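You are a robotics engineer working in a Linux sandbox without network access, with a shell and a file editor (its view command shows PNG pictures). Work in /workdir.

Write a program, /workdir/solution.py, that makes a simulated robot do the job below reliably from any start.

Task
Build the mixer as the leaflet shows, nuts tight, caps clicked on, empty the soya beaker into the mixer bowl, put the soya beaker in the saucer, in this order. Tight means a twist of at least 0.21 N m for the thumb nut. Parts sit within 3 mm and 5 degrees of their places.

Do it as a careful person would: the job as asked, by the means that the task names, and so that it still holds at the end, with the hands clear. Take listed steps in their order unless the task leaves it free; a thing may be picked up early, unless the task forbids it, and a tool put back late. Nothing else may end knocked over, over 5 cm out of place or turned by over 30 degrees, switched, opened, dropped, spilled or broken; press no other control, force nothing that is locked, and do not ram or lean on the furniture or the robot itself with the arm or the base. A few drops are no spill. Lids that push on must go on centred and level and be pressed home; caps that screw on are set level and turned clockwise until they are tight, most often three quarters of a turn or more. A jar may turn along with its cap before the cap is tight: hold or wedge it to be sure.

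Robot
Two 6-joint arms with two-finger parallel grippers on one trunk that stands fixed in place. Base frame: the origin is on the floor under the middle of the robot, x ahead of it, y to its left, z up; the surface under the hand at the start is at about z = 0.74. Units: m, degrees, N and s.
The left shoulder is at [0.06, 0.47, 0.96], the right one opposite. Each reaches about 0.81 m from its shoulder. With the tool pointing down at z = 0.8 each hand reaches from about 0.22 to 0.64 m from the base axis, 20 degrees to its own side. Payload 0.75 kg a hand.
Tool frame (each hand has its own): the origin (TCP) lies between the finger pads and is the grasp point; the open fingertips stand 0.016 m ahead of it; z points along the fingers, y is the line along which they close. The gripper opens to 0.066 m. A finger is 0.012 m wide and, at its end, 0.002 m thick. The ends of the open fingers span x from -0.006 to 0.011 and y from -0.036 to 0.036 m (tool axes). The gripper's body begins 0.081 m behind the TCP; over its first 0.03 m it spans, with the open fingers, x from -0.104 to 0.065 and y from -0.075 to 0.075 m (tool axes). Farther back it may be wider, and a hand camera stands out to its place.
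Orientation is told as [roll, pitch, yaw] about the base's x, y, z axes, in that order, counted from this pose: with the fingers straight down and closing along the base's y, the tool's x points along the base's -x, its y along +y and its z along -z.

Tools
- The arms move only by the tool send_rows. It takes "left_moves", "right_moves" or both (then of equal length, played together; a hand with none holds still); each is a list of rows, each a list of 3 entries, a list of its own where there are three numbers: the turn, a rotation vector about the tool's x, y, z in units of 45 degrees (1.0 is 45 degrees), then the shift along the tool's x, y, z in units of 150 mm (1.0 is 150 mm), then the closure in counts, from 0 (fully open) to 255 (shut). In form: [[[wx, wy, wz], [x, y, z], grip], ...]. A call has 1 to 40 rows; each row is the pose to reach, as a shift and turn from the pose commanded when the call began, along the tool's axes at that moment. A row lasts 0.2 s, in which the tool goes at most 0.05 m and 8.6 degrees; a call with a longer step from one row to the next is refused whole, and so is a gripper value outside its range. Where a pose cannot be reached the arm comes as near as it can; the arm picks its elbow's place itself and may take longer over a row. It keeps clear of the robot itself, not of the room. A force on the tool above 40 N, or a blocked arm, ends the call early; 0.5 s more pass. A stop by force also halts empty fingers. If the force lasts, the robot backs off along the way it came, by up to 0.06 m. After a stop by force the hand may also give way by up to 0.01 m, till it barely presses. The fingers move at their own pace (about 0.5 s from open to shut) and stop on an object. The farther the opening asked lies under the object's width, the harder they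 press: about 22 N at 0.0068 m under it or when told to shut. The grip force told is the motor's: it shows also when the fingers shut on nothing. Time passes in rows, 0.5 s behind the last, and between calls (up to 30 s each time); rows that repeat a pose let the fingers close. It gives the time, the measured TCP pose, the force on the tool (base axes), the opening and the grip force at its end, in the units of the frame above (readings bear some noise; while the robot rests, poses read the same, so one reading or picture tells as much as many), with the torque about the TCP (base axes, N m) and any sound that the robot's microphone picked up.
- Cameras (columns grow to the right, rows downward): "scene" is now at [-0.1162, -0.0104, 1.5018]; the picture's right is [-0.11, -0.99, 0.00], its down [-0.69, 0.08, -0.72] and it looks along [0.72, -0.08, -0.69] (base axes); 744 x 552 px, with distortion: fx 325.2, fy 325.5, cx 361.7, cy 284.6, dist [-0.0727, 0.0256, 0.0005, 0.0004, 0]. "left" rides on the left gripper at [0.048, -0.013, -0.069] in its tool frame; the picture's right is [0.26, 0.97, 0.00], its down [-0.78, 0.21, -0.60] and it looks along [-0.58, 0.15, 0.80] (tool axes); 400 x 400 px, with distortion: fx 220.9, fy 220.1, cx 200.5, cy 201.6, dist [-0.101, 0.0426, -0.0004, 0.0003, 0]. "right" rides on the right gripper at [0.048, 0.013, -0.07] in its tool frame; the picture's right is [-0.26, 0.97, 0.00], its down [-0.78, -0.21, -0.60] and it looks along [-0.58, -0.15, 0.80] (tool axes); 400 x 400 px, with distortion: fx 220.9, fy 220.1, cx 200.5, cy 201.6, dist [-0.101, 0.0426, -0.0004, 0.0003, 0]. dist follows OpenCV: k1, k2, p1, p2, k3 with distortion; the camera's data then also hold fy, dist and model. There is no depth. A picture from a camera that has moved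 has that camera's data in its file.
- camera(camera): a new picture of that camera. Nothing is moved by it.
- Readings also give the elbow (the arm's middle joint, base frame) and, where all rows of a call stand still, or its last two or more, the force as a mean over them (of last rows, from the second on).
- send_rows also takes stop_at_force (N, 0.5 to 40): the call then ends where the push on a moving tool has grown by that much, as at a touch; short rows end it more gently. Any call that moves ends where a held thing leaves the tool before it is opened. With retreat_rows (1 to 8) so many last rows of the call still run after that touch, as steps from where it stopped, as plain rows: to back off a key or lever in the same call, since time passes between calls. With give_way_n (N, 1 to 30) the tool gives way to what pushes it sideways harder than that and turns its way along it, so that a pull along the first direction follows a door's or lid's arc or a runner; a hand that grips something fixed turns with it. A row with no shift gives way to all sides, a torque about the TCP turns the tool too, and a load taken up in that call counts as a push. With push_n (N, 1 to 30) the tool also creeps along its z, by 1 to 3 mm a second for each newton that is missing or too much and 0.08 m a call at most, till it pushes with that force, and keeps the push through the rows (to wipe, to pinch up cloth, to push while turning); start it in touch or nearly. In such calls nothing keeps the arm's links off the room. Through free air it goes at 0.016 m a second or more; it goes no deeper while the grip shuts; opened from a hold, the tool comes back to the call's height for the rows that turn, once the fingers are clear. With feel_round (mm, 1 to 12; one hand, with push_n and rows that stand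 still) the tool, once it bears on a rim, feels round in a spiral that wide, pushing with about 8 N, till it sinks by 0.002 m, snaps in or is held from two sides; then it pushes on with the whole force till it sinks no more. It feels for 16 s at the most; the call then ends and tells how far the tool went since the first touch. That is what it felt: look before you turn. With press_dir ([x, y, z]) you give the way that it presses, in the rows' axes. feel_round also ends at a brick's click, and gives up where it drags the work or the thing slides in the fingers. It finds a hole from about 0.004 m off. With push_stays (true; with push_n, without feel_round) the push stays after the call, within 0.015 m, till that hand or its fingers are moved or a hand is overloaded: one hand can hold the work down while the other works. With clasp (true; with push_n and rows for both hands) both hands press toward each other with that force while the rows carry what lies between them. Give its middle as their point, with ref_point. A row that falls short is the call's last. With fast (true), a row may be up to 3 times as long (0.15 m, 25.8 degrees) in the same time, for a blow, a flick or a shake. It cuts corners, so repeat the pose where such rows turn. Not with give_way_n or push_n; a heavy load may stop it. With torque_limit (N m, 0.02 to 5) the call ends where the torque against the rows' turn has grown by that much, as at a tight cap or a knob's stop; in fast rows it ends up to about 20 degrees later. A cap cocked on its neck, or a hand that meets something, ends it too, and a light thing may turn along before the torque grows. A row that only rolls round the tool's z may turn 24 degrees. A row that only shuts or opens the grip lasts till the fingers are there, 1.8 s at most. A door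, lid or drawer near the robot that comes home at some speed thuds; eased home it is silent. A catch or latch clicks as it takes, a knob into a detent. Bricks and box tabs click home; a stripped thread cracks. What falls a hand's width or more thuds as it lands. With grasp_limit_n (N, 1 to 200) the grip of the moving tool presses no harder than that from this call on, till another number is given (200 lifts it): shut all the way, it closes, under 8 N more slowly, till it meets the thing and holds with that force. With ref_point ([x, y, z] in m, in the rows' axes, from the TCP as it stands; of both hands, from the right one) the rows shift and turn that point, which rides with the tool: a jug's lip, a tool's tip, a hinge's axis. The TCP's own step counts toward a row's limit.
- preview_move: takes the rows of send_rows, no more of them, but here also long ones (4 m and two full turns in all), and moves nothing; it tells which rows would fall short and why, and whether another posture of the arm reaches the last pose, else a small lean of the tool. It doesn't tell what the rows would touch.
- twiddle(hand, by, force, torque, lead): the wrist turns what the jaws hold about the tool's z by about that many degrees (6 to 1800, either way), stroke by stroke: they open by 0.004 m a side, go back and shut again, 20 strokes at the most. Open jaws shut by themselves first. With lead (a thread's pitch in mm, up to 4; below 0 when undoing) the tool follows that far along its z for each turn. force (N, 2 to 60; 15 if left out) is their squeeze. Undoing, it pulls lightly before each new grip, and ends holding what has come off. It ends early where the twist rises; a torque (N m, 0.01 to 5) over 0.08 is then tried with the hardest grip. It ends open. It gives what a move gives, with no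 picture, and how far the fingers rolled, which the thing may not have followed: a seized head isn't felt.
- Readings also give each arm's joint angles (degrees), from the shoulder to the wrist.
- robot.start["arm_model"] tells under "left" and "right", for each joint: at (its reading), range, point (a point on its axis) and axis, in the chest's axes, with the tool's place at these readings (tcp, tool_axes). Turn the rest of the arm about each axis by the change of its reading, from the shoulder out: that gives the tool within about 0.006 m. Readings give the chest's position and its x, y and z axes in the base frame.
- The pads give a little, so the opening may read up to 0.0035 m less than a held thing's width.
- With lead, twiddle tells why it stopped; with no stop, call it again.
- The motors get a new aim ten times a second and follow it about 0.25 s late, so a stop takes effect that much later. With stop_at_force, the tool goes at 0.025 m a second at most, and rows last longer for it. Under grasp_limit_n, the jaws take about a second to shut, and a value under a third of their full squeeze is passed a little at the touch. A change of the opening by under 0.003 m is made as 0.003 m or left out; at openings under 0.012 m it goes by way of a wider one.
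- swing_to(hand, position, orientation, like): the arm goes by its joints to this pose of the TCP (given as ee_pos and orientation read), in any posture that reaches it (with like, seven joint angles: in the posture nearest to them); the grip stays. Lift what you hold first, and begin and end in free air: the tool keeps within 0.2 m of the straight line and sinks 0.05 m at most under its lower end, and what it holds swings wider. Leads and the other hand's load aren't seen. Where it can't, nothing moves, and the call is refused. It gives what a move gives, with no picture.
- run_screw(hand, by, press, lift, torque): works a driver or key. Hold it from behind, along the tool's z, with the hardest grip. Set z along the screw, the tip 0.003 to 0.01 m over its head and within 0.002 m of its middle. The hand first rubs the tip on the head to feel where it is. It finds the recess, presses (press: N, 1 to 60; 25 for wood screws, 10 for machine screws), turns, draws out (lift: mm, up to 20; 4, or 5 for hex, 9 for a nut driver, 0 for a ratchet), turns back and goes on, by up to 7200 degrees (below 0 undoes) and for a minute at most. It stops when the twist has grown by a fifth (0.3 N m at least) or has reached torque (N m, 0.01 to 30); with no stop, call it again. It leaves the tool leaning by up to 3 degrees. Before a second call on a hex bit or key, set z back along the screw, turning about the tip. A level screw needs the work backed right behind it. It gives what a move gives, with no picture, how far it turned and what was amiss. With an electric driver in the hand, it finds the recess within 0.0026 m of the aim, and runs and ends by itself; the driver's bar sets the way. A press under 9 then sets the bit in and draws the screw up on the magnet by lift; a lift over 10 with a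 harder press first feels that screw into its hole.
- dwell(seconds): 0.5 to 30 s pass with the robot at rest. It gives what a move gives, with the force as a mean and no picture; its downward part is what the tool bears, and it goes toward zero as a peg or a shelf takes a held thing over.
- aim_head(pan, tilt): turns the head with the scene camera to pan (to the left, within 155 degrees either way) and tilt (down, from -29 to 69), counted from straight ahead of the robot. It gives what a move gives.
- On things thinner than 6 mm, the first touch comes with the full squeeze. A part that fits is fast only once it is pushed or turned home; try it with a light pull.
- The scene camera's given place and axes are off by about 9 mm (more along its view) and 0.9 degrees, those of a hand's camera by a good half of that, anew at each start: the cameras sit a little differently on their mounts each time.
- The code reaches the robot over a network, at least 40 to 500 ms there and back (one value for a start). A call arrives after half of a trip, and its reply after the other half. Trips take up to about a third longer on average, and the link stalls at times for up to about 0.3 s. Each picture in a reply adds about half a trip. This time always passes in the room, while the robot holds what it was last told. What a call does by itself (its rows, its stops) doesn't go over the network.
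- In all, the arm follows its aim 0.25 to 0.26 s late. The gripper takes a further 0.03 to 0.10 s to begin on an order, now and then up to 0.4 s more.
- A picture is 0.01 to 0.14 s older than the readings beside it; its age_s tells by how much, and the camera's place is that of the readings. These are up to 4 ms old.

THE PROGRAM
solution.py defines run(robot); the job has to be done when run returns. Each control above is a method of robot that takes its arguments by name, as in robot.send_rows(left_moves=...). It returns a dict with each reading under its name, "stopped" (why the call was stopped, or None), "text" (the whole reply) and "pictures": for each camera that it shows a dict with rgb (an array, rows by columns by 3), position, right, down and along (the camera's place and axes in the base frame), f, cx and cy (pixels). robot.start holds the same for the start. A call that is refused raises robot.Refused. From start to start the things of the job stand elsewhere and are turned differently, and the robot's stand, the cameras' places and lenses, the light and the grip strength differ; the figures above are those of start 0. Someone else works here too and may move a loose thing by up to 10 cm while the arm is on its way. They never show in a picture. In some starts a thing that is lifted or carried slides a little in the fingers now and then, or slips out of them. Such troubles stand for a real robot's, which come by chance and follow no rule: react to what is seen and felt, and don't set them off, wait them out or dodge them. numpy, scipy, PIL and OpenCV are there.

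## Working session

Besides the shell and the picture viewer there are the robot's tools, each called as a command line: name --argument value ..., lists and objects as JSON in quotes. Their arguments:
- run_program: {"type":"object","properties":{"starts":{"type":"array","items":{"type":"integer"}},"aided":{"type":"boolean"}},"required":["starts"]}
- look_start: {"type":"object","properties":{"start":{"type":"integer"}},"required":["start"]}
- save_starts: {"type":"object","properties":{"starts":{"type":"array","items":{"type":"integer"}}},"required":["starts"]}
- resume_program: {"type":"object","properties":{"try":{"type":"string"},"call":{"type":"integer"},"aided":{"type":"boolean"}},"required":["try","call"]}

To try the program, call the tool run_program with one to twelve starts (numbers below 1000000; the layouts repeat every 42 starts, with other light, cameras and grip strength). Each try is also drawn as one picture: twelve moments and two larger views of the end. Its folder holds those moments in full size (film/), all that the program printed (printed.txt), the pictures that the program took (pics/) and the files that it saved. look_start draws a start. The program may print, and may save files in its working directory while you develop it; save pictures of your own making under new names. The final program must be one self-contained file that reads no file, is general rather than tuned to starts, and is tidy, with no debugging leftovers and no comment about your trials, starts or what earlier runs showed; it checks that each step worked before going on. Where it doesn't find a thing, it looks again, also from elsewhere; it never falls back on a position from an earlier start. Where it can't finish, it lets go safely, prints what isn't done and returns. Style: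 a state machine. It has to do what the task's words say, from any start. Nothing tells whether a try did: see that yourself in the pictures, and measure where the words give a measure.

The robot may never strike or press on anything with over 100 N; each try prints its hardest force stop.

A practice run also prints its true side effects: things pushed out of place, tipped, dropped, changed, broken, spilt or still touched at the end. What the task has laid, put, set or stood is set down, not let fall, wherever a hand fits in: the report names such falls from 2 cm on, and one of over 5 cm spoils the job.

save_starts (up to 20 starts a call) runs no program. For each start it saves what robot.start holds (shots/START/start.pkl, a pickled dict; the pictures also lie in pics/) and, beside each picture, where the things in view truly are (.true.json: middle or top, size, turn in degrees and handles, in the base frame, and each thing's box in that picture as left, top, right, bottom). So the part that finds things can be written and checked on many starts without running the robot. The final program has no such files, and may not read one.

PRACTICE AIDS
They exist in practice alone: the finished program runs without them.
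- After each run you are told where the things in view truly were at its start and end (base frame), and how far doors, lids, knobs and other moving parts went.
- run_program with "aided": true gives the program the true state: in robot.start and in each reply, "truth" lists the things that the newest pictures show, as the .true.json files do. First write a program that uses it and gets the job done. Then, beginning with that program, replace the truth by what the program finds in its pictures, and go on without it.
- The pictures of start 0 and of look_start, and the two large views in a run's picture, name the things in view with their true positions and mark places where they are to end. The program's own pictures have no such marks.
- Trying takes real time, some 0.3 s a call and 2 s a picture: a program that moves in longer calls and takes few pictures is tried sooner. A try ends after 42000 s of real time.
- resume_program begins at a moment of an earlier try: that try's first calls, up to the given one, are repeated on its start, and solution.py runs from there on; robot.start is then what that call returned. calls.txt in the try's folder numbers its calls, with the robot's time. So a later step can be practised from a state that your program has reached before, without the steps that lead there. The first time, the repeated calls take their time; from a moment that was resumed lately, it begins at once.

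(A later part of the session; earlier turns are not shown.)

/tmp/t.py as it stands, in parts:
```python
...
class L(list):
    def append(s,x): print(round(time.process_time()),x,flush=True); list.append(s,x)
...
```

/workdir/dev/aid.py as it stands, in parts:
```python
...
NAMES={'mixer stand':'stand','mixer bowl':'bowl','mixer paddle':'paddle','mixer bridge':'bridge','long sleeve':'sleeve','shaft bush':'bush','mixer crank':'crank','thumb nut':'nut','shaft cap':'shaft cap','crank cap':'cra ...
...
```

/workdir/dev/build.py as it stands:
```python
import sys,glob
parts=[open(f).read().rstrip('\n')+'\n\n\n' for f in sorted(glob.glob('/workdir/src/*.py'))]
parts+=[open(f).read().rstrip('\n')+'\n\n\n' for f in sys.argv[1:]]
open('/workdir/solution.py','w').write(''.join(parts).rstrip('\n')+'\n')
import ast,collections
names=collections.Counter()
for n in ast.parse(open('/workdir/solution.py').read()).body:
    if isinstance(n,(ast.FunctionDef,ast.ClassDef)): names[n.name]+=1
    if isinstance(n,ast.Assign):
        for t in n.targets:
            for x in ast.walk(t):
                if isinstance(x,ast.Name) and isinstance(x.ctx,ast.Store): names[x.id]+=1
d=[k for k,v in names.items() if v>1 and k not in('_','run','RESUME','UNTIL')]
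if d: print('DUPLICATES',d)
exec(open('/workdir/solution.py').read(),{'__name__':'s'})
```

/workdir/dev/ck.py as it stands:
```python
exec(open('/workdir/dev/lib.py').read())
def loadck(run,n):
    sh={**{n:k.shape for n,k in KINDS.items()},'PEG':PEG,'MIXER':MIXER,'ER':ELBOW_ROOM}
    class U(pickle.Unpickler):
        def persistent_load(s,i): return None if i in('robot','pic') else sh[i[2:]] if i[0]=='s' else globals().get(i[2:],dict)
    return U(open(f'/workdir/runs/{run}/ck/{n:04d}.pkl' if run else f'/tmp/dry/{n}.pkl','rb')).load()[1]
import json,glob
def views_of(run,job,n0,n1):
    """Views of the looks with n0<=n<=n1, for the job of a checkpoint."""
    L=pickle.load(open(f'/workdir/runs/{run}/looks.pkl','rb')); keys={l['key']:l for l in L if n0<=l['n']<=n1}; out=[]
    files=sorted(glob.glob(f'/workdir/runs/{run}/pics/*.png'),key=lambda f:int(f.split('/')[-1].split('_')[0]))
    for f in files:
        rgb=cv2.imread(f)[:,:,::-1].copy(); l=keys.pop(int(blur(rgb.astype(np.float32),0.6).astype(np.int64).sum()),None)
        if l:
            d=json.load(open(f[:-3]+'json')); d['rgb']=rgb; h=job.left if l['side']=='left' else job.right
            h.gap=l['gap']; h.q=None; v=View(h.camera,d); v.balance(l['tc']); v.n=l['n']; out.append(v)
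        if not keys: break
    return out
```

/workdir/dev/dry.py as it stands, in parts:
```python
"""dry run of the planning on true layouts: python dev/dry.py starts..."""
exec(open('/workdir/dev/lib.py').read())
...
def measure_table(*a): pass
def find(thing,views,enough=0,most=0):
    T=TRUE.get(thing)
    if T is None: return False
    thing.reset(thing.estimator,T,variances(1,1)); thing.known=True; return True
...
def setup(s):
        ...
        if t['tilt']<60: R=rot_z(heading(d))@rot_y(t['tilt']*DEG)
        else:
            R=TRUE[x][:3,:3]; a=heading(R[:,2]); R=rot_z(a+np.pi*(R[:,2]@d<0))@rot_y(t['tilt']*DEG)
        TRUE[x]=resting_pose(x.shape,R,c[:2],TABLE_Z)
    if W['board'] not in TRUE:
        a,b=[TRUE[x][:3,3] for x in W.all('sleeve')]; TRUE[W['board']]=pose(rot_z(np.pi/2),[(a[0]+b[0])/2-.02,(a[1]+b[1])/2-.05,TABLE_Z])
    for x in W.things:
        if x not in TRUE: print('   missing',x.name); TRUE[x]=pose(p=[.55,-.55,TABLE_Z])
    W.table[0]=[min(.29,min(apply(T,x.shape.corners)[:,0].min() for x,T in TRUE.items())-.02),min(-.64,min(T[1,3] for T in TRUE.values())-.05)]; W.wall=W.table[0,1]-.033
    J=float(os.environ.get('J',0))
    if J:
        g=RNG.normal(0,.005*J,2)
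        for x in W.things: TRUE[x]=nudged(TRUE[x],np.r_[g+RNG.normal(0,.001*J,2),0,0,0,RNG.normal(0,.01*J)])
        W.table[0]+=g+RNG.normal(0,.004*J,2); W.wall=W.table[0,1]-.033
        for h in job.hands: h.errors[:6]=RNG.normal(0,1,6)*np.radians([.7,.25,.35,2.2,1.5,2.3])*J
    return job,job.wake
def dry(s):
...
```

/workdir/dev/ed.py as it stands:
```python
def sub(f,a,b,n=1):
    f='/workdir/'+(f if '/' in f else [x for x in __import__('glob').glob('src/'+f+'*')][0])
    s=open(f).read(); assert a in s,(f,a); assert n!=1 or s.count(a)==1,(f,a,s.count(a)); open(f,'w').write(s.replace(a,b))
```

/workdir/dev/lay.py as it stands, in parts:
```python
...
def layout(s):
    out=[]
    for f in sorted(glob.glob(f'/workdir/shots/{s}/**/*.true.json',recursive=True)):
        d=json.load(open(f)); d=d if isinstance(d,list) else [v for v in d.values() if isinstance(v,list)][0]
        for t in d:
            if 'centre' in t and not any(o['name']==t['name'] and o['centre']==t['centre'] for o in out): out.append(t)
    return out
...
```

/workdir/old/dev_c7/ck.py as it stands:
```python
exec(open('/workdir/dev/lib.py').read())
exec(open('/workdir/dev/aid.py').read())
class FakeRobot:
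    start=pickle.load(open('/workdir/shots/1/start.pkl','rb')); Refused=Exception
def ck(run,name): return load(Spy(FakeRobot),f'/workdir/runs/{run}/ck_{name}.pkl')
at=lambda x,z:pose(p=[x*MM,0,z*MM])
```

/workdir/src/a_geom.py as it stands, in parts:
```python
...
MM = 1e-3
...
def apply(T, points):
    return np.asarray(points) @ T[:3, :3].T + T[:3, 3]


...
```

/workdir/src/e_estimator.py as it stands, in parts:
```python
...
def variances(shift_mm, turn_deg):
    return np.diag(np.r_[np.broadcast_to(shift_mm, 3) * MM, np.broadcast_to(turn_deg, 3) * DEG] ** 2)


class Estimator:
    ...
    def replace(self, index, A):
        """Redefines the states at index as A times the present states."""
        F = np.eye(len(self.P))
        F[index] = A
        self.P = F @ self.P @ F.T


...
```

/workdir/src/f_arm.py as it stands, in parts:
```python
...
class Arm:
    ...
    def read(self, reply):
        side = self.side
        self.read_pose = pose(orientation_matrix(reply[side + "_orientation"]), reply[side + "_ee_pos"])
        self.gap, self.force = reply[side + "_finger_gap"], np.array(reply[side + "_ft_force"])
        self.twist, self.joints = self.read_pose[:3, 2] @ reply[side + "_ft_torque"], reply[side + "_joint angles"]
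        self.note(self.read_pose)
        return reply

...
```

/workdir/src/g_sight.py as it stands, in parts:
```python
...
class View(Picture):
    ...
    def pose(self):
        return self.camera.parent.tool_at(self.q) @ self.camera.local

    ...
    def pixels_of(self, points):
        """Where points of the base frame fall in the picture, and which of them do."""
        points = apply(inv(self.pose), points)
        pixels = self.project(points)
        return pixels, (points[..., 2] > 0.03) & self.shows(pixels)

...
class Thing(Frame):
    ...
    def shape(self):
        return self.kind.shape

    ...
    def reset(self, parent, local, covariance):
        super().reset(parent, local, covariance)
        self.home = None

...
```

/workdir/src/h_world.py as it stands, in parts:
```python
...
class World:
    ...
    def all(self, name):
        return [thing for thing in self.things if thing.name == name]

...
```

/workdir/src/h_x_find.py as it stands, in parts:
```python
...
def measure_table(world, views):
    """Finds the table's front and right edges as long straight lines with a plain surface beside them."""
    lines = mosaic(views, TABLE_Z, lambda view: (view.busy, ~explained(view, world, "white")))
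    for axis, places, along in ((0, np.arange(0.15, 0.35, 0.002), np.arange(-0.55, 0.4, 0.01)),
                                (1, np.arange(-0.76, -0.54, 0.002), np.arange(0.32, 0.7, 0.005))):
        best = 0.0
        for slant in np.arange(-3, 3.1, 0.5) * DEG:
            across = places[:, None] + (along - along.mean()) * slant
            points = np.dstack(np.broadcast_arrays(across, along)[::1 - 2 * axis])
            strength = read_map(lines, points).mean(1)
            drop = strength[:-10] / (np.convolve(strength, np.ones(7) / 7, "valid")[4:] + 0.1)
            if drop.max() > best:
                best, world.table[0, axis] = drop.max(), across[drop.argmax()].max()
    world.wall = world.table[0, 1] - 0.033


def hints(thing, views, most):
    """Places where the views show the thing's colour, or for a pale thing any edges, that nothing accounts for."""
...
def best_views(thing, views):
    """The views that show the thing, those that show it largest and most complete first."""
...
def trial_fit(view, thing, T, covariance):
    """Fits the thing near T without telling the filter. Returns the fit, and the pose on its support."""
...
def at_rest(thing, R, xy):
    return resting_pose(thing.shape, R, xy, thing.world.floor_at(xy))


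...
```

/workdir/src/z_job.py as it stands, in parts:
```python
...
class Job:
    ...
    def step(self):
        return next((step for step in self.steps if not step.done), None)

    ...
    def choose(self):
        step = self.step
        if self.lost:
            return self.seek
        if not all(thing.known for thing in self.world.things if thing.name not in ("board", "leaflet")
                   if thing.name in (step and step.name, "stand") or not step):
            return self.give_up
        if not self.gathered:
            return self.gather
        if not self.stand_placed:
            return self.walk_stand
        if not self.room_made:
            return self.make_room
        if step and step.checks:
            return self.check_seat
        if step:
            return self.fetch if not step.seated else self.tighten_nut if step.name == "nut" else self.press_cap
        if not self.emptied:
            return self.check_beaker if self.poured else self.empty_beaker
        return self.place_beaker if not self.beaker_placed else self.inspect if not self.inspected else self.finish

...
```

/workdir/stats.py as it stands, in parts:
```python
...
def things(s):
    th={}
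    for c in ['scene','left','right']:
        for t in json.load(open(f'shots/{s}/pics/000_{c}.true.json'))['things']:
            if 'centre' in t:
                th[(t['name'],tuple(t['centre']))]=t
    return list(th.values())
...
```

View /workdir/v/a.png

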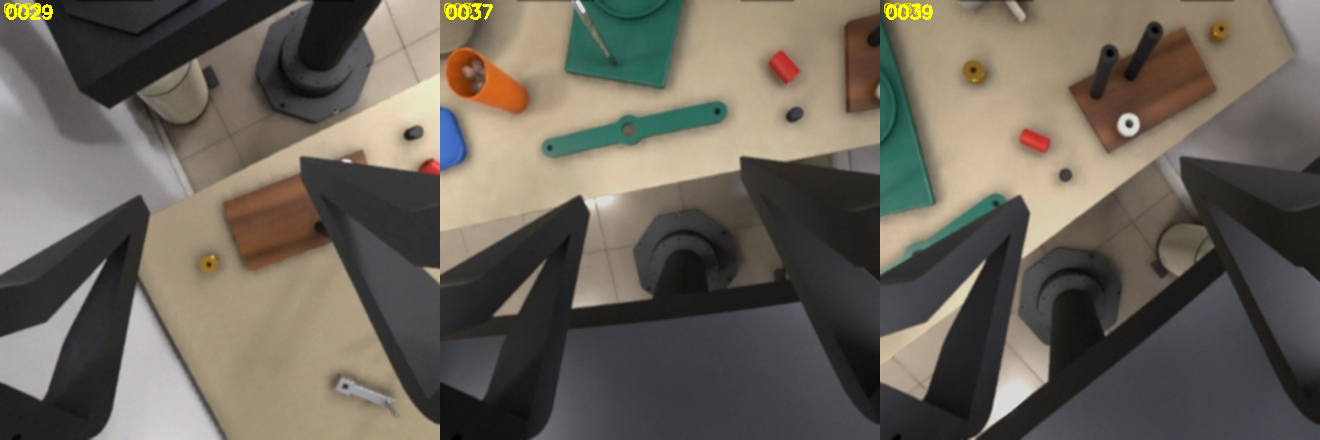

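```bash
cd /workdir && cat > t63.py <<'E'
exec(open('/workdir/dev/ck.py').read())
for r in sorted(glob.glob('runs/079_start*')+glob.glob('runs/08[1346]_start*')):
    r=r[5:]; n=sorted(int(f[:4]) for f in os.listdir(f'runs/{r}/ck'))[0]; j=loadck(r,n); s=int(r.split('start')[1])%42
    L=[t for t in layout(s) if t['name'] in NAMES]
    print(r,s,np.round(j.world.table[0]*1e3),'min x of things %.0f'%(1e3*min(t['centre'][0] for t in L)), 'leaflet',np.round(j.world['leaflet'].pose[:2,3]*1e3))
print([(s,round(1e3*min(t['centre'][0] for t in layout(s) if t['name'] in NAMES))) for s in range(42)])
E
python t63.py; sed -n 1,75p src/h_world.py; grep -n "table_colour\|def shoot" -A3 src/g_sight.py | head -50
```

```text
079_start136 10 [ 290. -644.] min x of things 334 leaflet [828. -89.]
079_start42 0 [ 288. -652.] min x of things 347 leaflet [ 808. -135.]
079_start43 1 [ 188. -635.] min x of things 264 leaflet [753. -81.]
079_start44 2 [ 238. -692.] min x of things 282 leaflet [799. -77.]
079_start49 7 [ 184. -644.] min x of things 250 leaflet [745. -54.]
079_start69 27 [ 236. -631.] min x of things 299 leaflet [778. -99.]
081_start171 3 [ 236. -696.] min x of things 306 leaflet [757. -82.]
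081_start174 6 [ 228. -692.] min x of things 282 leaflet [771.   5.]
081_start176 8 [ 190. -648.] min x of things 266 leaflet [759. -66.]
081_start177 9 [ 290. -639.] min x of things 341 leaflet [851. -34.]
081_start179 11 [ 232. -644.] min x of things 281 leaflet [798. -37.]
081_start180 12 [ 234. -700.] min x of things 263 leaflet [ 775. -144.]
083_start174 6 [ 228. -696.] min x of things 282 leaflet [767. -16.]
083_start181 13 [ 240. -692.] min x of things 303 leaflet [786. -41.]
083_start182 14 [ 238. -687.] min x of things 275 leaflet [783. -98.]
083_start183 15 [ 188. -644.] min x of things 243 leaflet [752. -18.]
083_start185 17 [ 184. -644.] min x of things 265 leaflet [767.  10.]
083_start186 18 [ 232. -692.] min x of things 292 leaflet [810. -76.]
084_start188 20 [ 284. -640.] min x of things 343 leaflet [854. -40.]
084_start190 22 [ 244. -696.] min x of things 276 leaflet [818. -71.]
084_start191 23 [ 246. -697.] min x of things 314 leaflet [787. -27.]
084_start192 24 [ 290. -640.] min x of things 322 leaflet [862. -56.]
084_start193 25 [ 184. -640.] min x of things 267 leaflet [760. -52.]
084_start196 28 [ 236. -696.] min x of things 283 leaflet [ 789. -145.]
086_start197 29 [ 188. -648.] min x of things 224 leaflet [753. -44.]
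086_start198 30 [ 196. -652.] min x of things 263 leaflet [760. -79.]
086_start200 32 [ 168. -696.] min x of things 394 leaflet [910. -86.]
086_start201 33 [ 180. -644.] min x of things 252 leaflet [735. -58.]
086_start202 34 [ 288. -644.] min x of things 326 leaflet [ 867. -121.]
086_start203 35 [ 236. -692.] min x of things 297 leaflet [ 763. -114.]
[(0, 347), (1, 264), (2, 282), (3, 306), (4, 249), (5, 275), (6, 282), (7, 250), (8, 266), (9, 341), (10, 334), (11, 281), (12, 263), (13, 303), (14, 275), (15, 243), (16, 323), (17, 265), (18, 292), (19, 257), (20, 343), (21, 348), (22, 276), (23, 314), (24, 322), (25, 267), (26, 338), (27, 299), (28, 283), (29, 224), (30, 263), (31, 293), (32, 394), (33, 252), (34, 326), (35, 297), (36, 250), (37, 296), (38, 280), (39, 293), (40, 284), (41, 259)]
# ---------------------------------------------------------------------------
# The table and what stands on it
# ---------------------------------------------------------------------------

CELL = 4 * MM
CELLS = np.mgrid[0.14:0.92:CELL, -0.78:0.54:CELL].transpose(1, 2, 0)


def read_map(image, points):
    """The values of a map over CELLS at a table of points."""
    return sample(image.astype(np.float32), ((points[..., :2] - CELLS[0, 0]) / CELL)[..., ::-1])


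class Obstacles:
    FAR = 0.03

    def __init__(self, bodies, wall):
        self.wall, self.sill = wall, self.cloud_of(SILL, pose(p=(0, wall, 0)))
        self.clouds = [self.cloud_of(*body) for body in bodies]

    @staticmethod
    def cloud_of(shape, T):
        return apply(T, shape.centre), shape.radius, apply(T, shape.cloud)

    def add(self, shape, T):
        self.clouds.append(self.cloud_of(shape, T))

    def clearance(self, shape, T):
        """How near a shape at T comes to the table, the wall at its right with the window sill, or a thing."""
        centre, back, low = apply(T, shape.centre), inv(T), apply(T, shape.corners).min(0)
        least = min(self.FAR, low[2] - TABLE_Z, low[1] - self.wall)
        for middle, radius, cloud in self.clouds + [self.sill]:
            if norm(middle - centre) < radius + shape.radius + least:
                least = shape.distance(apply(back, cloud), least)
        return least


class Relief:
    """A map of how high the obstacles reach, to try many poses of a shape at once."""

    def __init__(self, obstacles):
        heights = np.full(CELLS.shape[:2], TABLE_Z)
        heights[(CELLS[..., 0] < 0.2) | (CELLS[..., 1] < obstacles.wall)] = 1.0
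        for _, _, cloud in obstacles.clouds:
            np.maximum.at(heights, self.cells(cloud), cloud[:, 2])
        self.heights = cv2.dilate(heights, cv2.getStructuringElement(cv2.MORPH_ELLIPSE, (5, 5)))

    @staticmethod
    def cells(points):
        return tuple(np.clip(np.round((points[..., k] - CELLS[0, 0, k]) / CELL).astype(int), 0, CELLS.shape[k] - 1)
                     for k in (0, 1))

    def headroom(self, shape, poses):
        rooms = []
        for some in np.array_split(poses, len(poses) // 200 + 1):
            points = shape.cloud[::2] @ some[:, :3, :3].transpose(0, 2, 1) + some[:, None, :3, 3]
            rooms.append((points[..., 2] - self.heights[self.cells(points)]).min(1))
        return np.concatenate(rooms)


class World:
    SUPPORTS = {"board": 8 * MM, "stand": PLATE_TOP * MM}

    def __init__(self):
        self.estimator = Estimator()
        self.things = [Thing(self, name) for name in KINDS for _ in range(1 + (name in ("sleeve", "nut")))]
        self.table = np.array([[0.17, -0.74], [0.83, 0.47]])
        self.wall = -0.64
        self.pegs, self.reserved, self.blocked = [], [], []

    def all(self, name):
        return [thing for thing in self.things if thing.name == name]

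    def __getitem__(self, name):
        return self.all(name)[0]
62:        self.table_colours = []
63-
64-    @staticmethod
65-    def fetch(arm):
--
68:    def shoot(self):
69-        view = View(self, self.fetch(self.parent))
70:        view.balance(self.table_colour(view))
71-        return view
72-
73:    def table_colour(self, view):
74-        """The commonest colour in the work area, checked against earlier pictures."""
75-        pixels = view.grid[::3]
76-        pixels = pixels[in_work_area(view.on_plane(pixels, TABLE_Z)) & view.shows(pixels)]
--
79:        guess = np.median(self.table_colours or logs, axis=0)
80-        for _ in range(3):
81-            alike = logs[(np.abs(np.diff(logs - guess, axis=1)).max(1) < 0.09)]
82-            if len(alike) < 300:
--
86:            self.table_colours.append(guess)
87:        return np.exp((guess + np.median(self.table_colours or [guess], axis=0)) / 2)
88-
89-    def calibrate(self):
90-        """Fixes the camera's mount by where the fingers show."""
```

```bash
cd /workdir && python - <<'E'
exec(open('dev/ed.py').read())
sub('h_x_find','np.arange(0.15, 0.35, 0.002)','np.arange(0.15, 0.43, 0.002)')
sub('h_x_find','np.arange(0.32, 0.7, 0.005)','np.arange(0.35, 0.7, 0.005)')
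sub('z_job','''        if not all(thing.known for thing in self.world.things if thing.name not in ("board", "leaflet")
                   if thing.name in (step and step.name, "stand") or not step):
''','''        if not all(thing.known for thing in self.world.things if thing.name not in ("board", "leaflet")):
''')
s=open('dev/dry.py').read()
s=s.replace("W.table[0]=[min(.29,min(","W.table[0]=[min(.342 if s==32 else .29,min(")
open('dev/dry.py','w').write(s)
E
python dev/build.py dev/aid.py; cat > t64.py <<'E'
exec(open('/workdir/dev/ck.py').read())
for r in sorted(glob.glob('runs/08[346]_start*')):
    r=r[5:]; n=sorted(int(f[:4]) for f in os.listdir(f'runs/{r}/ck'))[0]; j=loadck(r,n); old=j.world.table[0].copy()
    V=views_of(r,j,0,n); known=[t.name for t in j.world.things]
    for t in j.world.things[known.index('bowl'):]: t.known=False
    measure_table(j.world,V); print(r,len(V),np.round(old*1e3),np.round(j.world.table[0]*1e3))
    if '200' in r:
        for t in j.world.things[known.index('bowl'):]: print('   ',t.name,find(t,V),np.round(t.middle*1e3))
E
python t64.py; sed -n 75,140p src/h_world.py; grep -n "def in_work_area" -A4 src/*.py; F=3 ./dryall.sh 32; cat /tmp/dry/32.txt | cut -c1-600
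```

```text
083_start174 10 [ 228. -696.] [ 228. -696.]
083_start181 10 [ 240. -692.] [ 240. -692.]
083_start182 10 [ 238. -687.] [ 238. -692.]
083_start183 10 [ 188. -644.] [ 188. -644.]
083_start185 10 [ 184. -644.] [ 184. -644.]
083_start186 10 [ 232. -692.] [ 228. -696.]
084_start188 10 [ 284. -640.] [ 284. -640.]
084_start190 10 [ 244. -696.] [ 244. -696.]
084_start191 10 [ 246. -697.] [ 246. -699.]
084_start192 10 [ 290. -640.] [ 290. -640.]
084_start193 10 [ 184. -640.] [ 184. -644.]
084_start196 10 [ 236. -696.] [ 236. -696.]
086_start197 10 [ 188. -648.] [ 188. -648.]
086_start198 10 [ 196. -652.] [ 196. -652.]
086_start200 10 [ 168. -696.] [ 340. -696.]
    bowl True [675. 240. 775.]
    sleeve True [ 462. -407.  795.]
    sleeve True [ 467. -347.  795.]
    nut True [ 443. -578.  747.]
    nut True [ 582. -225.  747.]
    crank cap True [ 460. -235.  751.]
    shaft cap False [0. 0. 8.]
    paddle True [ 658. -321.  807.]
    crank True [ 739. -449.  757.]
    bush True [ 403. -353.  758.]
086_start201 10 [ 180. -644.] [ 180. -644.]
086_start202 10 [ 288. -644.] [ 288. -644.]
086_start203 10 [ 236. -692.] [ 236. -692.]
        return self.all(name)[0]

    def standing(self, *but):
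        return [thing for thing in self.things if thing.known and not thing.held and thing not in but]

    def obstacles(self, *but, foresee=False):
        """With foresee, also the room that is kept for the mixer."""
        bodies = [(thing.shape, thing.pose) for thing in self.standing(*but)]
        return Obstacles(bodies + self.pegs + self.reserved * foresee, self.wall)

    def room_map(self, *but):
        """For each cell of the table, how far it is to the nearest thing or edge."""
        free = self.on_table(CELLS).astype(np.uint8)
        for _, _, cloud in self.obstacles(*but, foresee=True).clouds:
            outline = cv2.convexHull(np.round((cloud[:, 1::-1] - CELLS[0, 0, ::-1]) / CELL).astype(np.int32))
            cv2.fillConvexPoly(free, outline, 0)
        return cv2.distanceTransform(free, cv2.DIST_L2, 5) * CELL

    def on_table(self, points, margin=0.0):
        return ((points[..., :2] > self.table[0] + margin) & (points[..., :2] < self.table[1] - margin)).all(-1)

    def floor_at(self, xy):
        """The height on which a thing would rest there."""
        for name, height in self.SUPPORTS.items():
            base = self[name]
            inside = np.abs(apply(inv(base.pose), np.r_[xy[:2], TABLE_Z])[:2]) < base.shape.corners.max(0)[:2]
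            if base.known and inside.all():
                return TABLE_Z + height
        return TABLE_Z


def resting_pose(shape, R, xy, floor):
    """The pose in which a shape, turned by R, rests on the floor with its middle over xy."""
    return pose(R, np.r_[xy - (R @ shape.centre)[:2], floor - min(0, (shape.corners @ R[2]).min())])
src/g_sight.py:5:def in_work_area(points):
src/g_sight.py-6-    x, y = points[..., 0], points[..., 1]
src/g_sight.py-7-    return (x > 0.2) & (x < 0.86) & (y > -0.74) & (y < 0.5)
src/g_sight.py-8-
src/g_sight.py-9-
32 OK t95 mem 182 rows 7401 [ 504 -194  -50] pulls 5 moves 7 ['bowl:l5.3>(572,24)', 'beaker:l5.6>(404,0)']
    bridge:r1.3>(584,-504) nut:r0.4>(560,-408) crank_cap:r2.8>(545,-451) paddle:r1.7>(608,-372) pullr32 pullr17c pullr-32c pullr-32 pullr-11 bowl:l5.3>(572,24) bowl:r1.2 paddle:r0.0 sleeve:r0.1 sleeve:r0.0 bridge:r0.0 bush:r0.3 nut:r0.2 nut:r0.1 crank:r0.9 crank_cap:r1.6 shaft_cap:r0.8 beaker:l5.6>(404,0) beaker:r4.3>(402,1) beaker:l0.2>(485,313)
32 OK t95 mem 182 rows 7401 [ 504 -194  -50] pulls 5 moves 7 ['bowl:l5.3>(572,24)', 'beaker:l5.6>(404,0)']
```

```bash
cd /workdir && cat src/l_walk.py
```

```text
# ---------------------------------------------------------------------------
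# Walking the stand, by its posts, to where the right hand can work on it from straight above
# ---------------------------------------------------------------------------

# The stand is heavy, but a pull across one post swings it easily about the other, and a slanting pull also
# makes that other one creep after. A swing is told by the pulled post's end (1 or -1), the turn, the creep
# as a share of the arc, and the stand's places (x, y, heading) on the way.
Swing = namedtuple("Swing", "end turn creep places")
POST = POST_X * MM
PLATE = np.array([0.145, 0.075])
SWINGS = np.array([(end, sense * turn * DEG, creep) for end in (1, -1) for sense in (1, -1)
                   for turn, creep in ((6, 0), (11, 0), (17, 0), (24, 0), (32, 0), (41, 0), (17, 0.35), (32, 0.35))])


def along(angles):
    return np.stack([np.cos(angles), np.sin(angles)], -1)


def place_of(T):
    return np.r_[T[:2, 3], heading(T[:, 0])]


def pose_at(place):
    return pose(rot_z(place[2]), np.r_[place[:2], TABLE_Z])


def post_at(places, end):
    return places[..., :2] + POST * along(places[..., 2]) * np.asarray(end)[..., None]


def swung(place, end, turn, creep):
    end, turn = np.asarray(end)[..., None], np.asarray(turn)[..., None]
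    crept = 2 * POST * np.abs(turn) * np.asarray(creep)[..., None] * along(place[2] + turn[..., 0] / 2)
    middle = place[:2] + end * (crept + POST * (along(place[2] + turn[..., 0]) - along(place[2])))
    return np.concatenate([middle, place[2] + turn], -1)


def pull_heading(place, swing):
    """The way in which the post has to be pulled at a place."""
    return place[2] + np.pi * (swing.end < 0) + np.sign(swing.turn) * (np.pi / 2 - np.arctan(2 * swing.creep))


def swing_made(place, end, shift):
    """The turn and the creep that go with a shift of the pulled post."""
    spoke = 2 * POST * end * along(place[2])
    gained = norm(spoke + shift) / norm(spoke)
    turn = wrap(heading(spoke + shift) - heading(spoke)) * (1 + gained) / 2
    return turn, (gained - 1) / max(abs(turn), 2 * DEG)


def plate_distances(places, points):
    """How far the points lie outside the stand's plate, for each of its places."""
    off, axis = points - places[..., None, :2], along(places[..., None, 2])
    beyond = np.abs(np.stack([(off * axis).sum(-1), (off * axis[..., ::-1] * [-1, 1]).sum(-1)], -1)) - PLATE
    return np.linalg.norm(np.maximum(beyond, 0), axis=-1)


def unhandiness(places, left, right):
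    """How badly places suit the work: both posts are for the right hand, the middle for the left as well.
    But first of all the posts have to leave the way of the wrist to a far part that they block."""
    posts = post_at(places[..., None, :], [1, -1])
    reach = np.linalg.norm(posts - right.shoulder[:2], axis=-1)
    across = np.linalg.norm(places[..., :2] - left.shoulder[:2], axis=-1)
    excess = [(reach - 0.515) / 0.03, (reach - 0.54) / 0.008, (0.31 - posts[..., 0]) / 0.02, (across[..., None] - 0.68) / 0.04]
    for thing in right.world.blocked[:1]:
        inward = unit(min((hand.shoulder[:2] - thing.middle[:2] for hand in (left, right)), key=norm))
        excess = [0.1 * term for term in excess] + [
            (0.13 - np.linalg.norm(posts - thing.middle[:2] - back * inward, axis=-1)) / 0.01 for back in (0.08, 0.18)]
    return sum((np.maximum(term, 0) ** 2).sum(-1) for term in excess)


def pull_costs(hand, places, end):
    """How awkward it is to pull a post at these places; an arm reaches less far for a pull along itself."""
    posts = post_at(places, end)
    off = posts - hand.shoulder[:2]
    radial = np.abs((unit(off) * along(places[..., 2] + np.pi / 2)).sum(-1))
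    beyond = np.linalg.norm(off, axis=-1) - (0.72 - 0.07 * soft(radial, 0.5, 1))
    return np.where((beyond < 0) & (posts[..., 0] > 0.27), soft(beyond, -0.06, 0), np.inf)


def plan_walks(hands, stand):
    """Walks, best first, as their cost, their swings and the things that have to make way."""
    world, start = stand.world, place_of(stand.pose)
    things, outlines = [thing for thing in world.standing(stand) if thing.loose], []
    for thing in things:
        points = apply(thing.pose, thing.shape.cloud)
        points = points[points[:, 2] < TABLE_Z + 0.14, :2]
        outlines.append(points[np.unique(np.round(points / 0.02), axis=0, return_index=True)[1]].astype(np.float32))
    bother = np.array([{"bridge": 3, "bowl": 4}.get(thing.name, 1.5) if thing.kind.pinches else 1e3 for thing in things])
    stubborn = np.array([thing.stubborn for thing in things])
    berths = np.where((bother < 1e3) & (stubborn == 0), 0.026, 0.014)
    bother += stubborn ** 2
    beam, taken = [(0.0, start, [], np.zeros(len(things), bool))], set()
    walks, (end, turn, creep) = [(unhandiness(start, *hands), [], beam[0][3])], SWINGS.T
    gaps = np.array([plate_distances(start, outline).min() for outline in outlines])
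    for depth in range(8):
        steps, margins = [], np.clip(gaps - 2 * MM, MM, berths + 0.003 * min(depth, 3))
        for spent, place, swings, hit in beam:
            places = np.stack([swung(place, end, turn * share, creep) for share in (0, 0.25, 0.5, 0.75, 1)], 1)
            cost = spent + 1 + 0.5 * np.abs(turn) + (6 + 3 * stand.stubborn) * creep
            cost += np.min([pull_costs(hand, places, end[:, None]).max(1) for hand in hands], 0)
            corners = places[:, -1, 0] - np.abs(along(places[:, -1, 2])) @ PLATE
            ranks = cost + 2 * np.log1p(unhandiness(places[:, -1], *hands))
            steps += [[ranks[k], cost[k], hit, swings + [Swing(*SWINGS[k], places[k])]]
                      for k in np.flatnonzero(np.isfinite(cost) & (corners > world.table[0, 0] + 0.01))]
        swept = np.array([step[3][-1].places[1:] for step in steps], np.float32).reshape(-1, 4, 3)
        room = np.hstack([[plate_distances(batch, outline).min((1, 2)) for outline in outlines]
                          for batch in np.array_split(swept, 1 + len(swept) // 200)]).T
        for step, hit in zip(steps, room < margins):
            step[2] = step[2] | hit
            step[0] += step[2] @ bother
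        beam = []
        for rank, spent, hit, swings in sorted(steps, key=first):
            place = swings[-1].places[-1]
            walks.append((spent + hit @ bother + unhandiness(place, *hands), swings, hit))
            cell = tuple(np.round(place / [0.015, 0.015, 0.1]))
            if rank < 1e3 and cell not in taken and len(beam) < 200:
                taken.add(cell)
                beam.append((spent, place, swings, hit))
        if not beam or min(beam, key=first)[0] > min(walks, key=first)[0]:
            break
    return [(cost, swings, list(itertools.compress(things, hit)))
            for cost, swings, hit in sorted(walks, key=first)[:400] if cost < 1e3]


def plan_pull(hands, stand, swing, *gone):
    """The hand and the tool's first pose for a swing, with the post crossing a finger that pushes it; or None."""
    obstacles, options = stand.world.obstacles(stand, *gone), []
    obstacles.add(BARE_POST, pose(p=np.r_[post_at(swing.places[0], -swing.end), TABLE_Z]))
    posts, ahead = post_at(swing.places, swing.end), pull_heading(swing.places[2], swing)
    leans = 30, 45, 58, -30, -45, -58
    for skew_angle, side, lean, height in itertools.product(range(-45, 46, 15), (90, -90), leans, (0.06, 0.085)):
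        R = rot_z(ahead + (side + skew_angle) * DEG) @ rot_y(lean * DEG) @ TOOL_DOWN
        poses = [pose(R, np.r_[post, TABLE_Z + height] - R @ [PAD_X, 0, -2 * MM]) for post in posts]
        poses = np.array([backed(poses[0], 0.05)] + poses)
        for hand in hands:
            cost = hand.strain(poses).max() + 0.3 * hand.view_cost(poses[1]) + (skew_angle / 40) ** 2 + 10 * height
            options.append((cost + 1.5 * stand.failures(R), hand, poses))
    for cost, hand, poses in sorted(options, key=first):
        if cost < 12 and all(hand.clearance(obstacles, T, 0.034) > 0.012 for T in poses):
            return hand, poses[1]
    return None


def pull(hand, stand, swing, grasp):
    """Takes the post and draws it round the other one, pushing harder only as long as it lags."""
    local = inv(stand.pose) @ grasp
    hand.set_grip(0.034)
    stand.failed.append(grasp[:3, :3])
    hand.travel(backed(stand.pose @ local, 0.05))
    shown = hand.look(stand) or hand.look(stand)
    hand.move(backed(stand.pose @ local, 0.025))
    hand.check()
    if not hand.look(stand) and not shown:
        stand.known = False
        raise Setback("the stand is not where it was seen")
    hand.move(stand.pose @ local, 0.01)
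    hand.settle(stand.pose @ local, across=2 * MM, along=3 * MM, lean=2 * DEG, tries=2)
    hand.check()
    hand.set_grip(0, 2)
    try:
        if not 3 * MM < hand.gap < 12 * MM:
            raise Setback("the fingers did not close on the post")
        start, place, sense = hand.pose, place_of(stand.pose), np.sign(swing.turn)
        force, turned, stops = 0.0, 0.0, 0
        stand.failed, stand.missed, stand.stubborn = [], 0, stand.stubborn + bool(swing.creep)
        for _ in range(8 + int(abs(swing.turn) / (2 * DEG))):
            aim = sense * min(abs(swing.turn), sense * turned + 4.5 * DEG)
            goal = swung(place, swing.end, aim, swing.creep)
            shift, ahead = post_at(goal, swing.end) - post_at(place, swing.end), along(pull_heading(goal, swing))
            hand.bear(hand.readings_for(nudged(start, np.r_[shift, 0, 0, 0, 0])), force * np.r_[ahead, 0], np.zeros(3))
            turned = swing_made(place, swing.end, (hand.pose - start)[:2, 3])[0]
            force = 0.0 if hand.stopped else np.clip(force + 45 * sense * (aim - turned), 0, 26)
            stops += bool(hand.stopped)
            if sense * (swing.turn - turned) < DEG or stops > 1 or hand.gap < 3 * MM:
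                break
        hand.relax(3)
        place = swung(place, swing.end, *swing_made(place, swing.end, (hand.pose - start)[:2, 3]))
        A = np.eye(6)
        A[:3, 3:] = skew(np.r_[along(place[2]) * POST * swing.end, 0])
        stand.reset(stand.estimator, pose_at(place), A @ variances([5, 5, 0.2], [0.05, 0.05, 1.5 + 5 * abs(turned)]) @ A.T)
    finally:
        hand.set_grip(0.04, 2)
        hand.withdraw(0.05)
```

```bash
cd /workdir && cat > t65.py <<'E'
exec(open('/workdir/dev/ck.py').read())
r='086_start200'; n=sorted(int(f[:4]) for f in os.listdir(f'runs/{r}/ck'))[0]; j=loadck(r,n); V=views_of(r,j,0,n)
measure_table(j.world,V)
for t in j.world.all('sleeve'): print(find(t,V))
t=j.world['shaft cap']; print([np.round(h*1e3).tolist() for h in hints(t,V,20)]); print(find(t,V,most=20),t.middle*1e3)
print([ (x.name,x.known) for x in j.world.things])
E
python t65.py
```

```text
True
True
[[644.0, -340.0], [664.0, 168.0], [644.0, 176.0], [400.0, -244.0], [684.0, 164.0], [628.0, 188.0], [612.0, 208.0], [540.0, 184.0], [624.0, -332.0], [620.0, 280.0], [608.0, 228.0], [608.0, 248.0], [704.0, 168.0], [640.0, 300.0], [472.0, -420.0], [520.0, 188.0], [548.0, 60.0], [656.0, -356.0], [676.0, -304.0], [476.0, -388.0]]
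False [0. 0. 8.]
[('stand', True), ('board', True), ('saucer', True), ('beaker', True), ('bridge', True), ('leaflet', True), ('bowl', True), ('sleeve', True), ('sleeve', True), ('nut', True), ('nut', True), ('crank cap', True), ('shaft cap', False), ('paddle', True), ('crank', True), ('bush', True)]
```

```bash
cd /workdir && cat >> t65.py <<'E'
xy=np.array([.400,-.244]); t.reset(t.estimator,at_rest(t,np.eye(3),xy),np.zeros((6,6))); S=best_views(t,V)[:4]; print([v.n for v in S]); reach=3+.2*t.shape.radius/MM
ims=[]
for v in S:
    fit,T=trial_fit(v,t,at_rest(t,np.eye(3),xy),variances([reach,reach,.2],[.05,.05,.05])); print(v.n,'%.2f %.2f len %.0f'%(fit.support,fit.likeness,fit.length),T[:3,3]*1e3,'borne %.2f'%borne_out(t,T,S)[0])
    u=v.pixels_of(apply(T,t.shape.centre)[None])[0][0].astype(int); im=cv2.copyMakeBorder(np.clip(v.level*[200,180,150]*.9,0,255).astype(np.uint8)[:,:,::-1].copy(),30,30,30,30,0)[u[1]:u[1]+60,u[0]:u[0]+60]; ims.append(cv2.resize(im,None,fx=4,fy=4))
cv2.imwrite('v/a.png',np.hstack(ims))
_o=observe
def observe(v,t,*a): r=_o(v,t,*a); print('observe',v.n,r); return r
_b=borne_out
def borne_out(t,T,S): r=_b(t,T,S); print('  %.2f'%r[0],np.round(r[1][:3,3]*1e3),np.round(r[1][2,2])); return r
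find(t,V,most=5)
E
python t65.py | tail -24; sed -n 92,230p src/g_sight.py
```

```text
True
[[644.0, -340.0], [664.0, 168.0], [644.0, 176.0], [400.0, -244.0], [684.0, 164.0], [628.0, 188.0], [612.0, 208.0], [540.0, 184.0], [624.0, -332.0], [620.0, 280.0], [608.0, 228.0], [608.0, 248.0], [704.0, 168.0], [640.0, 300.0], [472.0, -420.0], [520.0, 188.0], [548.0, 60.0], [656.0, -356.0], [676.0, -304.0], [476.0, -388.0]]
False [0. 0. 8.]
[('stand', True), ('board', True), ('saucer', True), ('beaker', True), ('bridge', True), ('leaflet', True), ('bowl', True), ('sleeve', True), ('sleeve', True), ('nut', True), ('nut', True), ('crank cap', True), ('shaft cap', False), ('paddle', True), ('crank', True), ('bush', True)]
[33, 39, 37, 29]
33 1.00 0.14 len 47 [ 397.641 -240.902  739.995] borne 0.54
39 1.00 0.07 len 39 [ 398.309 -240.492  739.996] borne 0.53
37 1.00 0.24 len 48 [ 398.324 -240.77   739.992] borne 0.53
29 1.00 0.19 len 52 [ 397.623 -239.735  739.999] borne 0.53
  0.49 [ 642. -344.  749.] -0.0
  0.53 [ 647. -336.  740.] 1.0
  0.52 [ 651. -338.  749.] -0.0
  0.09 [669. 165. 749.] -0.0
  0.14 [671. 163. 749.] -0.0
  0.12 [664. 169. 740.] 1.0
  0.12 [654. 167. 749.] 0.0
  0.09 [651. 166. 749.] -0.0
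  0.11 [658. 170. 749.] 0.0
  0.47 [ 397. -248.  749.] -0.0
  0.53 [ 398. -240.  740.] 1.0
  0.47 [ 394. -247.  749.] -0.0
  0.07 [674. 163. 749.] -0.0
  0.14 [686. 163. 749.] -0.0
  0.08 [676. 162. 749.] -0.0
        view.covered[:] = 0
        T, A = relative(self.parent, self)
        fit = Fit(view, finger_shape(view.gap), T, self.estimator.spread(A) + variances(0.3, 0.05))
        if fit.support > 0.7:
            self.estimator.correct(A, fit.information, fit.pull + fit.information @ pose_gap(fit.pose, T))
        return fit.support > 0.7


class Thing(Frame):
    """A thing of the job. It lies about (its parent is the base), is held, or sits in the mixer."""

    def __init__(self, world, name):
        super().__init__(world.estimator, world.estimator, np.eye(4), np.zeros((6, 6)))
        self.world, self.name = world, name
        self.known, self.examined, self.missed, self.stubborn, self.failed = False, False, 0, 0, []
        self.home, self.play = None, None

    @property
    def kind(self):
        return KINDS[self.name]

    @property
    def shape(self):
        return self.kind.shape

    @property
    def loose(self):
        return self.parent is self.estimator

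    @property
    def held(self):
        return isinstance(self.parent, Arm)

    @property
    def middle(self):
        return apply(self.pose, self.shape.centre)

    def failures(self, R):
        """How often it has eluded a tool that was turned about like R."""
        return sum(np.abs(np.diag(failed.T @ R)).min() > 0.95 for failed in self.failed)

    def reset(self, parent, local, covariance):
        super().reset(parent, local, covariance)
        self.home = None

    def lose(self):
        """It has to be found anew, somewhere on the table."""
        self.attach(self.estimator)
        self.known, self.examined, self.home = False, False, None

    def confine(self):
        """Keeps it within the play of its seat, or out of the table, whatever a picture made of it."""
        tilt = cross(UP, self.local[:3, 2])
        if self.home is not None:
            off = np.r_[self.local[:3, 3] - self.home, tilt]
            self.shift(np.clip(off, -self.play, self.play) - off)
        elif self.loose and self.known:
            sunk = TABLE_Z - (apply(self.pose, self.shape.corners)[:, 2].min() if self.kind.topples else self.pose[2, 3])
            self.shift(np.r_[UP * max(sunk, 0), tilt * (self.kind.topples - 1)])

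    def slack(self):
        """How it may have shifted unnoticed, in its parent's axes."""
        if self.loose:
            return variances([1.5, 1.5, 0.1], [0.05, 0.05, 1.0])
        if not self.held:
            return variances([0.5, 0.5, 1.0], [0.3, 0.3, 1.0])
        A = np.eye(6)
        A[:3, 3:] = skew([0, 0, 8 * MM] - self.local[:3, 3])
        slide = np.r_[self.parent.pose[2, :3] * [1, 0, 1], 0, 0, 0] * 1.5 * MM
        return A @ variances([0.5, 0.2, 0.5], [0.6, 1.3, 0.6]) @ A.T + np.outer(slide, slide)


def blockers_for(thing, viewpoint):
    """The other things that may stand in the way of seeing thing, in the camera's frame."""
    back = inv(viewpoint)
    target = apply(back, thing.middle)
    blockers = []
    for other in thing.world.things:
        if other is not thing and other.known:
            T = back @ other.pose
            centre = apply(T, other.shape.centre)
            along = np.clip(centre @ target / (target @ target), 0, 1)
            if norm(centre - along * target) < other.shape.radius + thing.shape.radius:
                blockers.append((other.shape, T, 0.8 * MM))
    return blockers


def observe(picture, thing, wanted=True):
    """Fits a thing in a picture and tells the filter. Returns True, False, or None if it is out of view."""
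    estimator = thing.estimator
    T, A = relative(thing, picture)
    slack = A[:, thing.index] @ thing.slack() @ A[:, thing.index].T
    blockers = blockers_for(thing, picture.pose)
    fit = Fit(picture, thing.shape, T, estimator.spread(A) + slack, blockers)
    if fit.length < 25:
        return None
    for seed in range(1, 5):
        if wanted and fit.support < 0.7:
            wide = Fit(picture, thing.shape, T, estimator.spread(A) + 4 * seed * slack, blockers, seed)
            fit = wide if wide.support > fit.support + 0.08 and wide.length > 0.7 * fit.length else fit
    miscoloured = thing.kind.topples and thing.kind.material not in PALE and fit.likeness < 0.12
    if fit.support < 0.45 or miscoloured or fit.surprise > 5 + 8 * soft(fit.support, 0.7, 0.9):
        thing.missed += wanted
        return False
    H = fit.information
    pull = fit.pull + H @ pose_gap(fit.pose, T)
    for share in (0.3 if thing.held else 0.002, 1, 4, 12, 40):
        thing.loosen(thing.slack() * share)
        if pull @ np.linalg.pinv(H + H @ estimator.spread(A) @ H, rcond=1e-10) @ pull < 25:
            break
    estimator.correct(A, H, pull)
    for other in thing.world.things:
        other.confine()
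    while isinstance(thing, Thing):
        thing.missed, thing = 0, thing.parent
    return True
```

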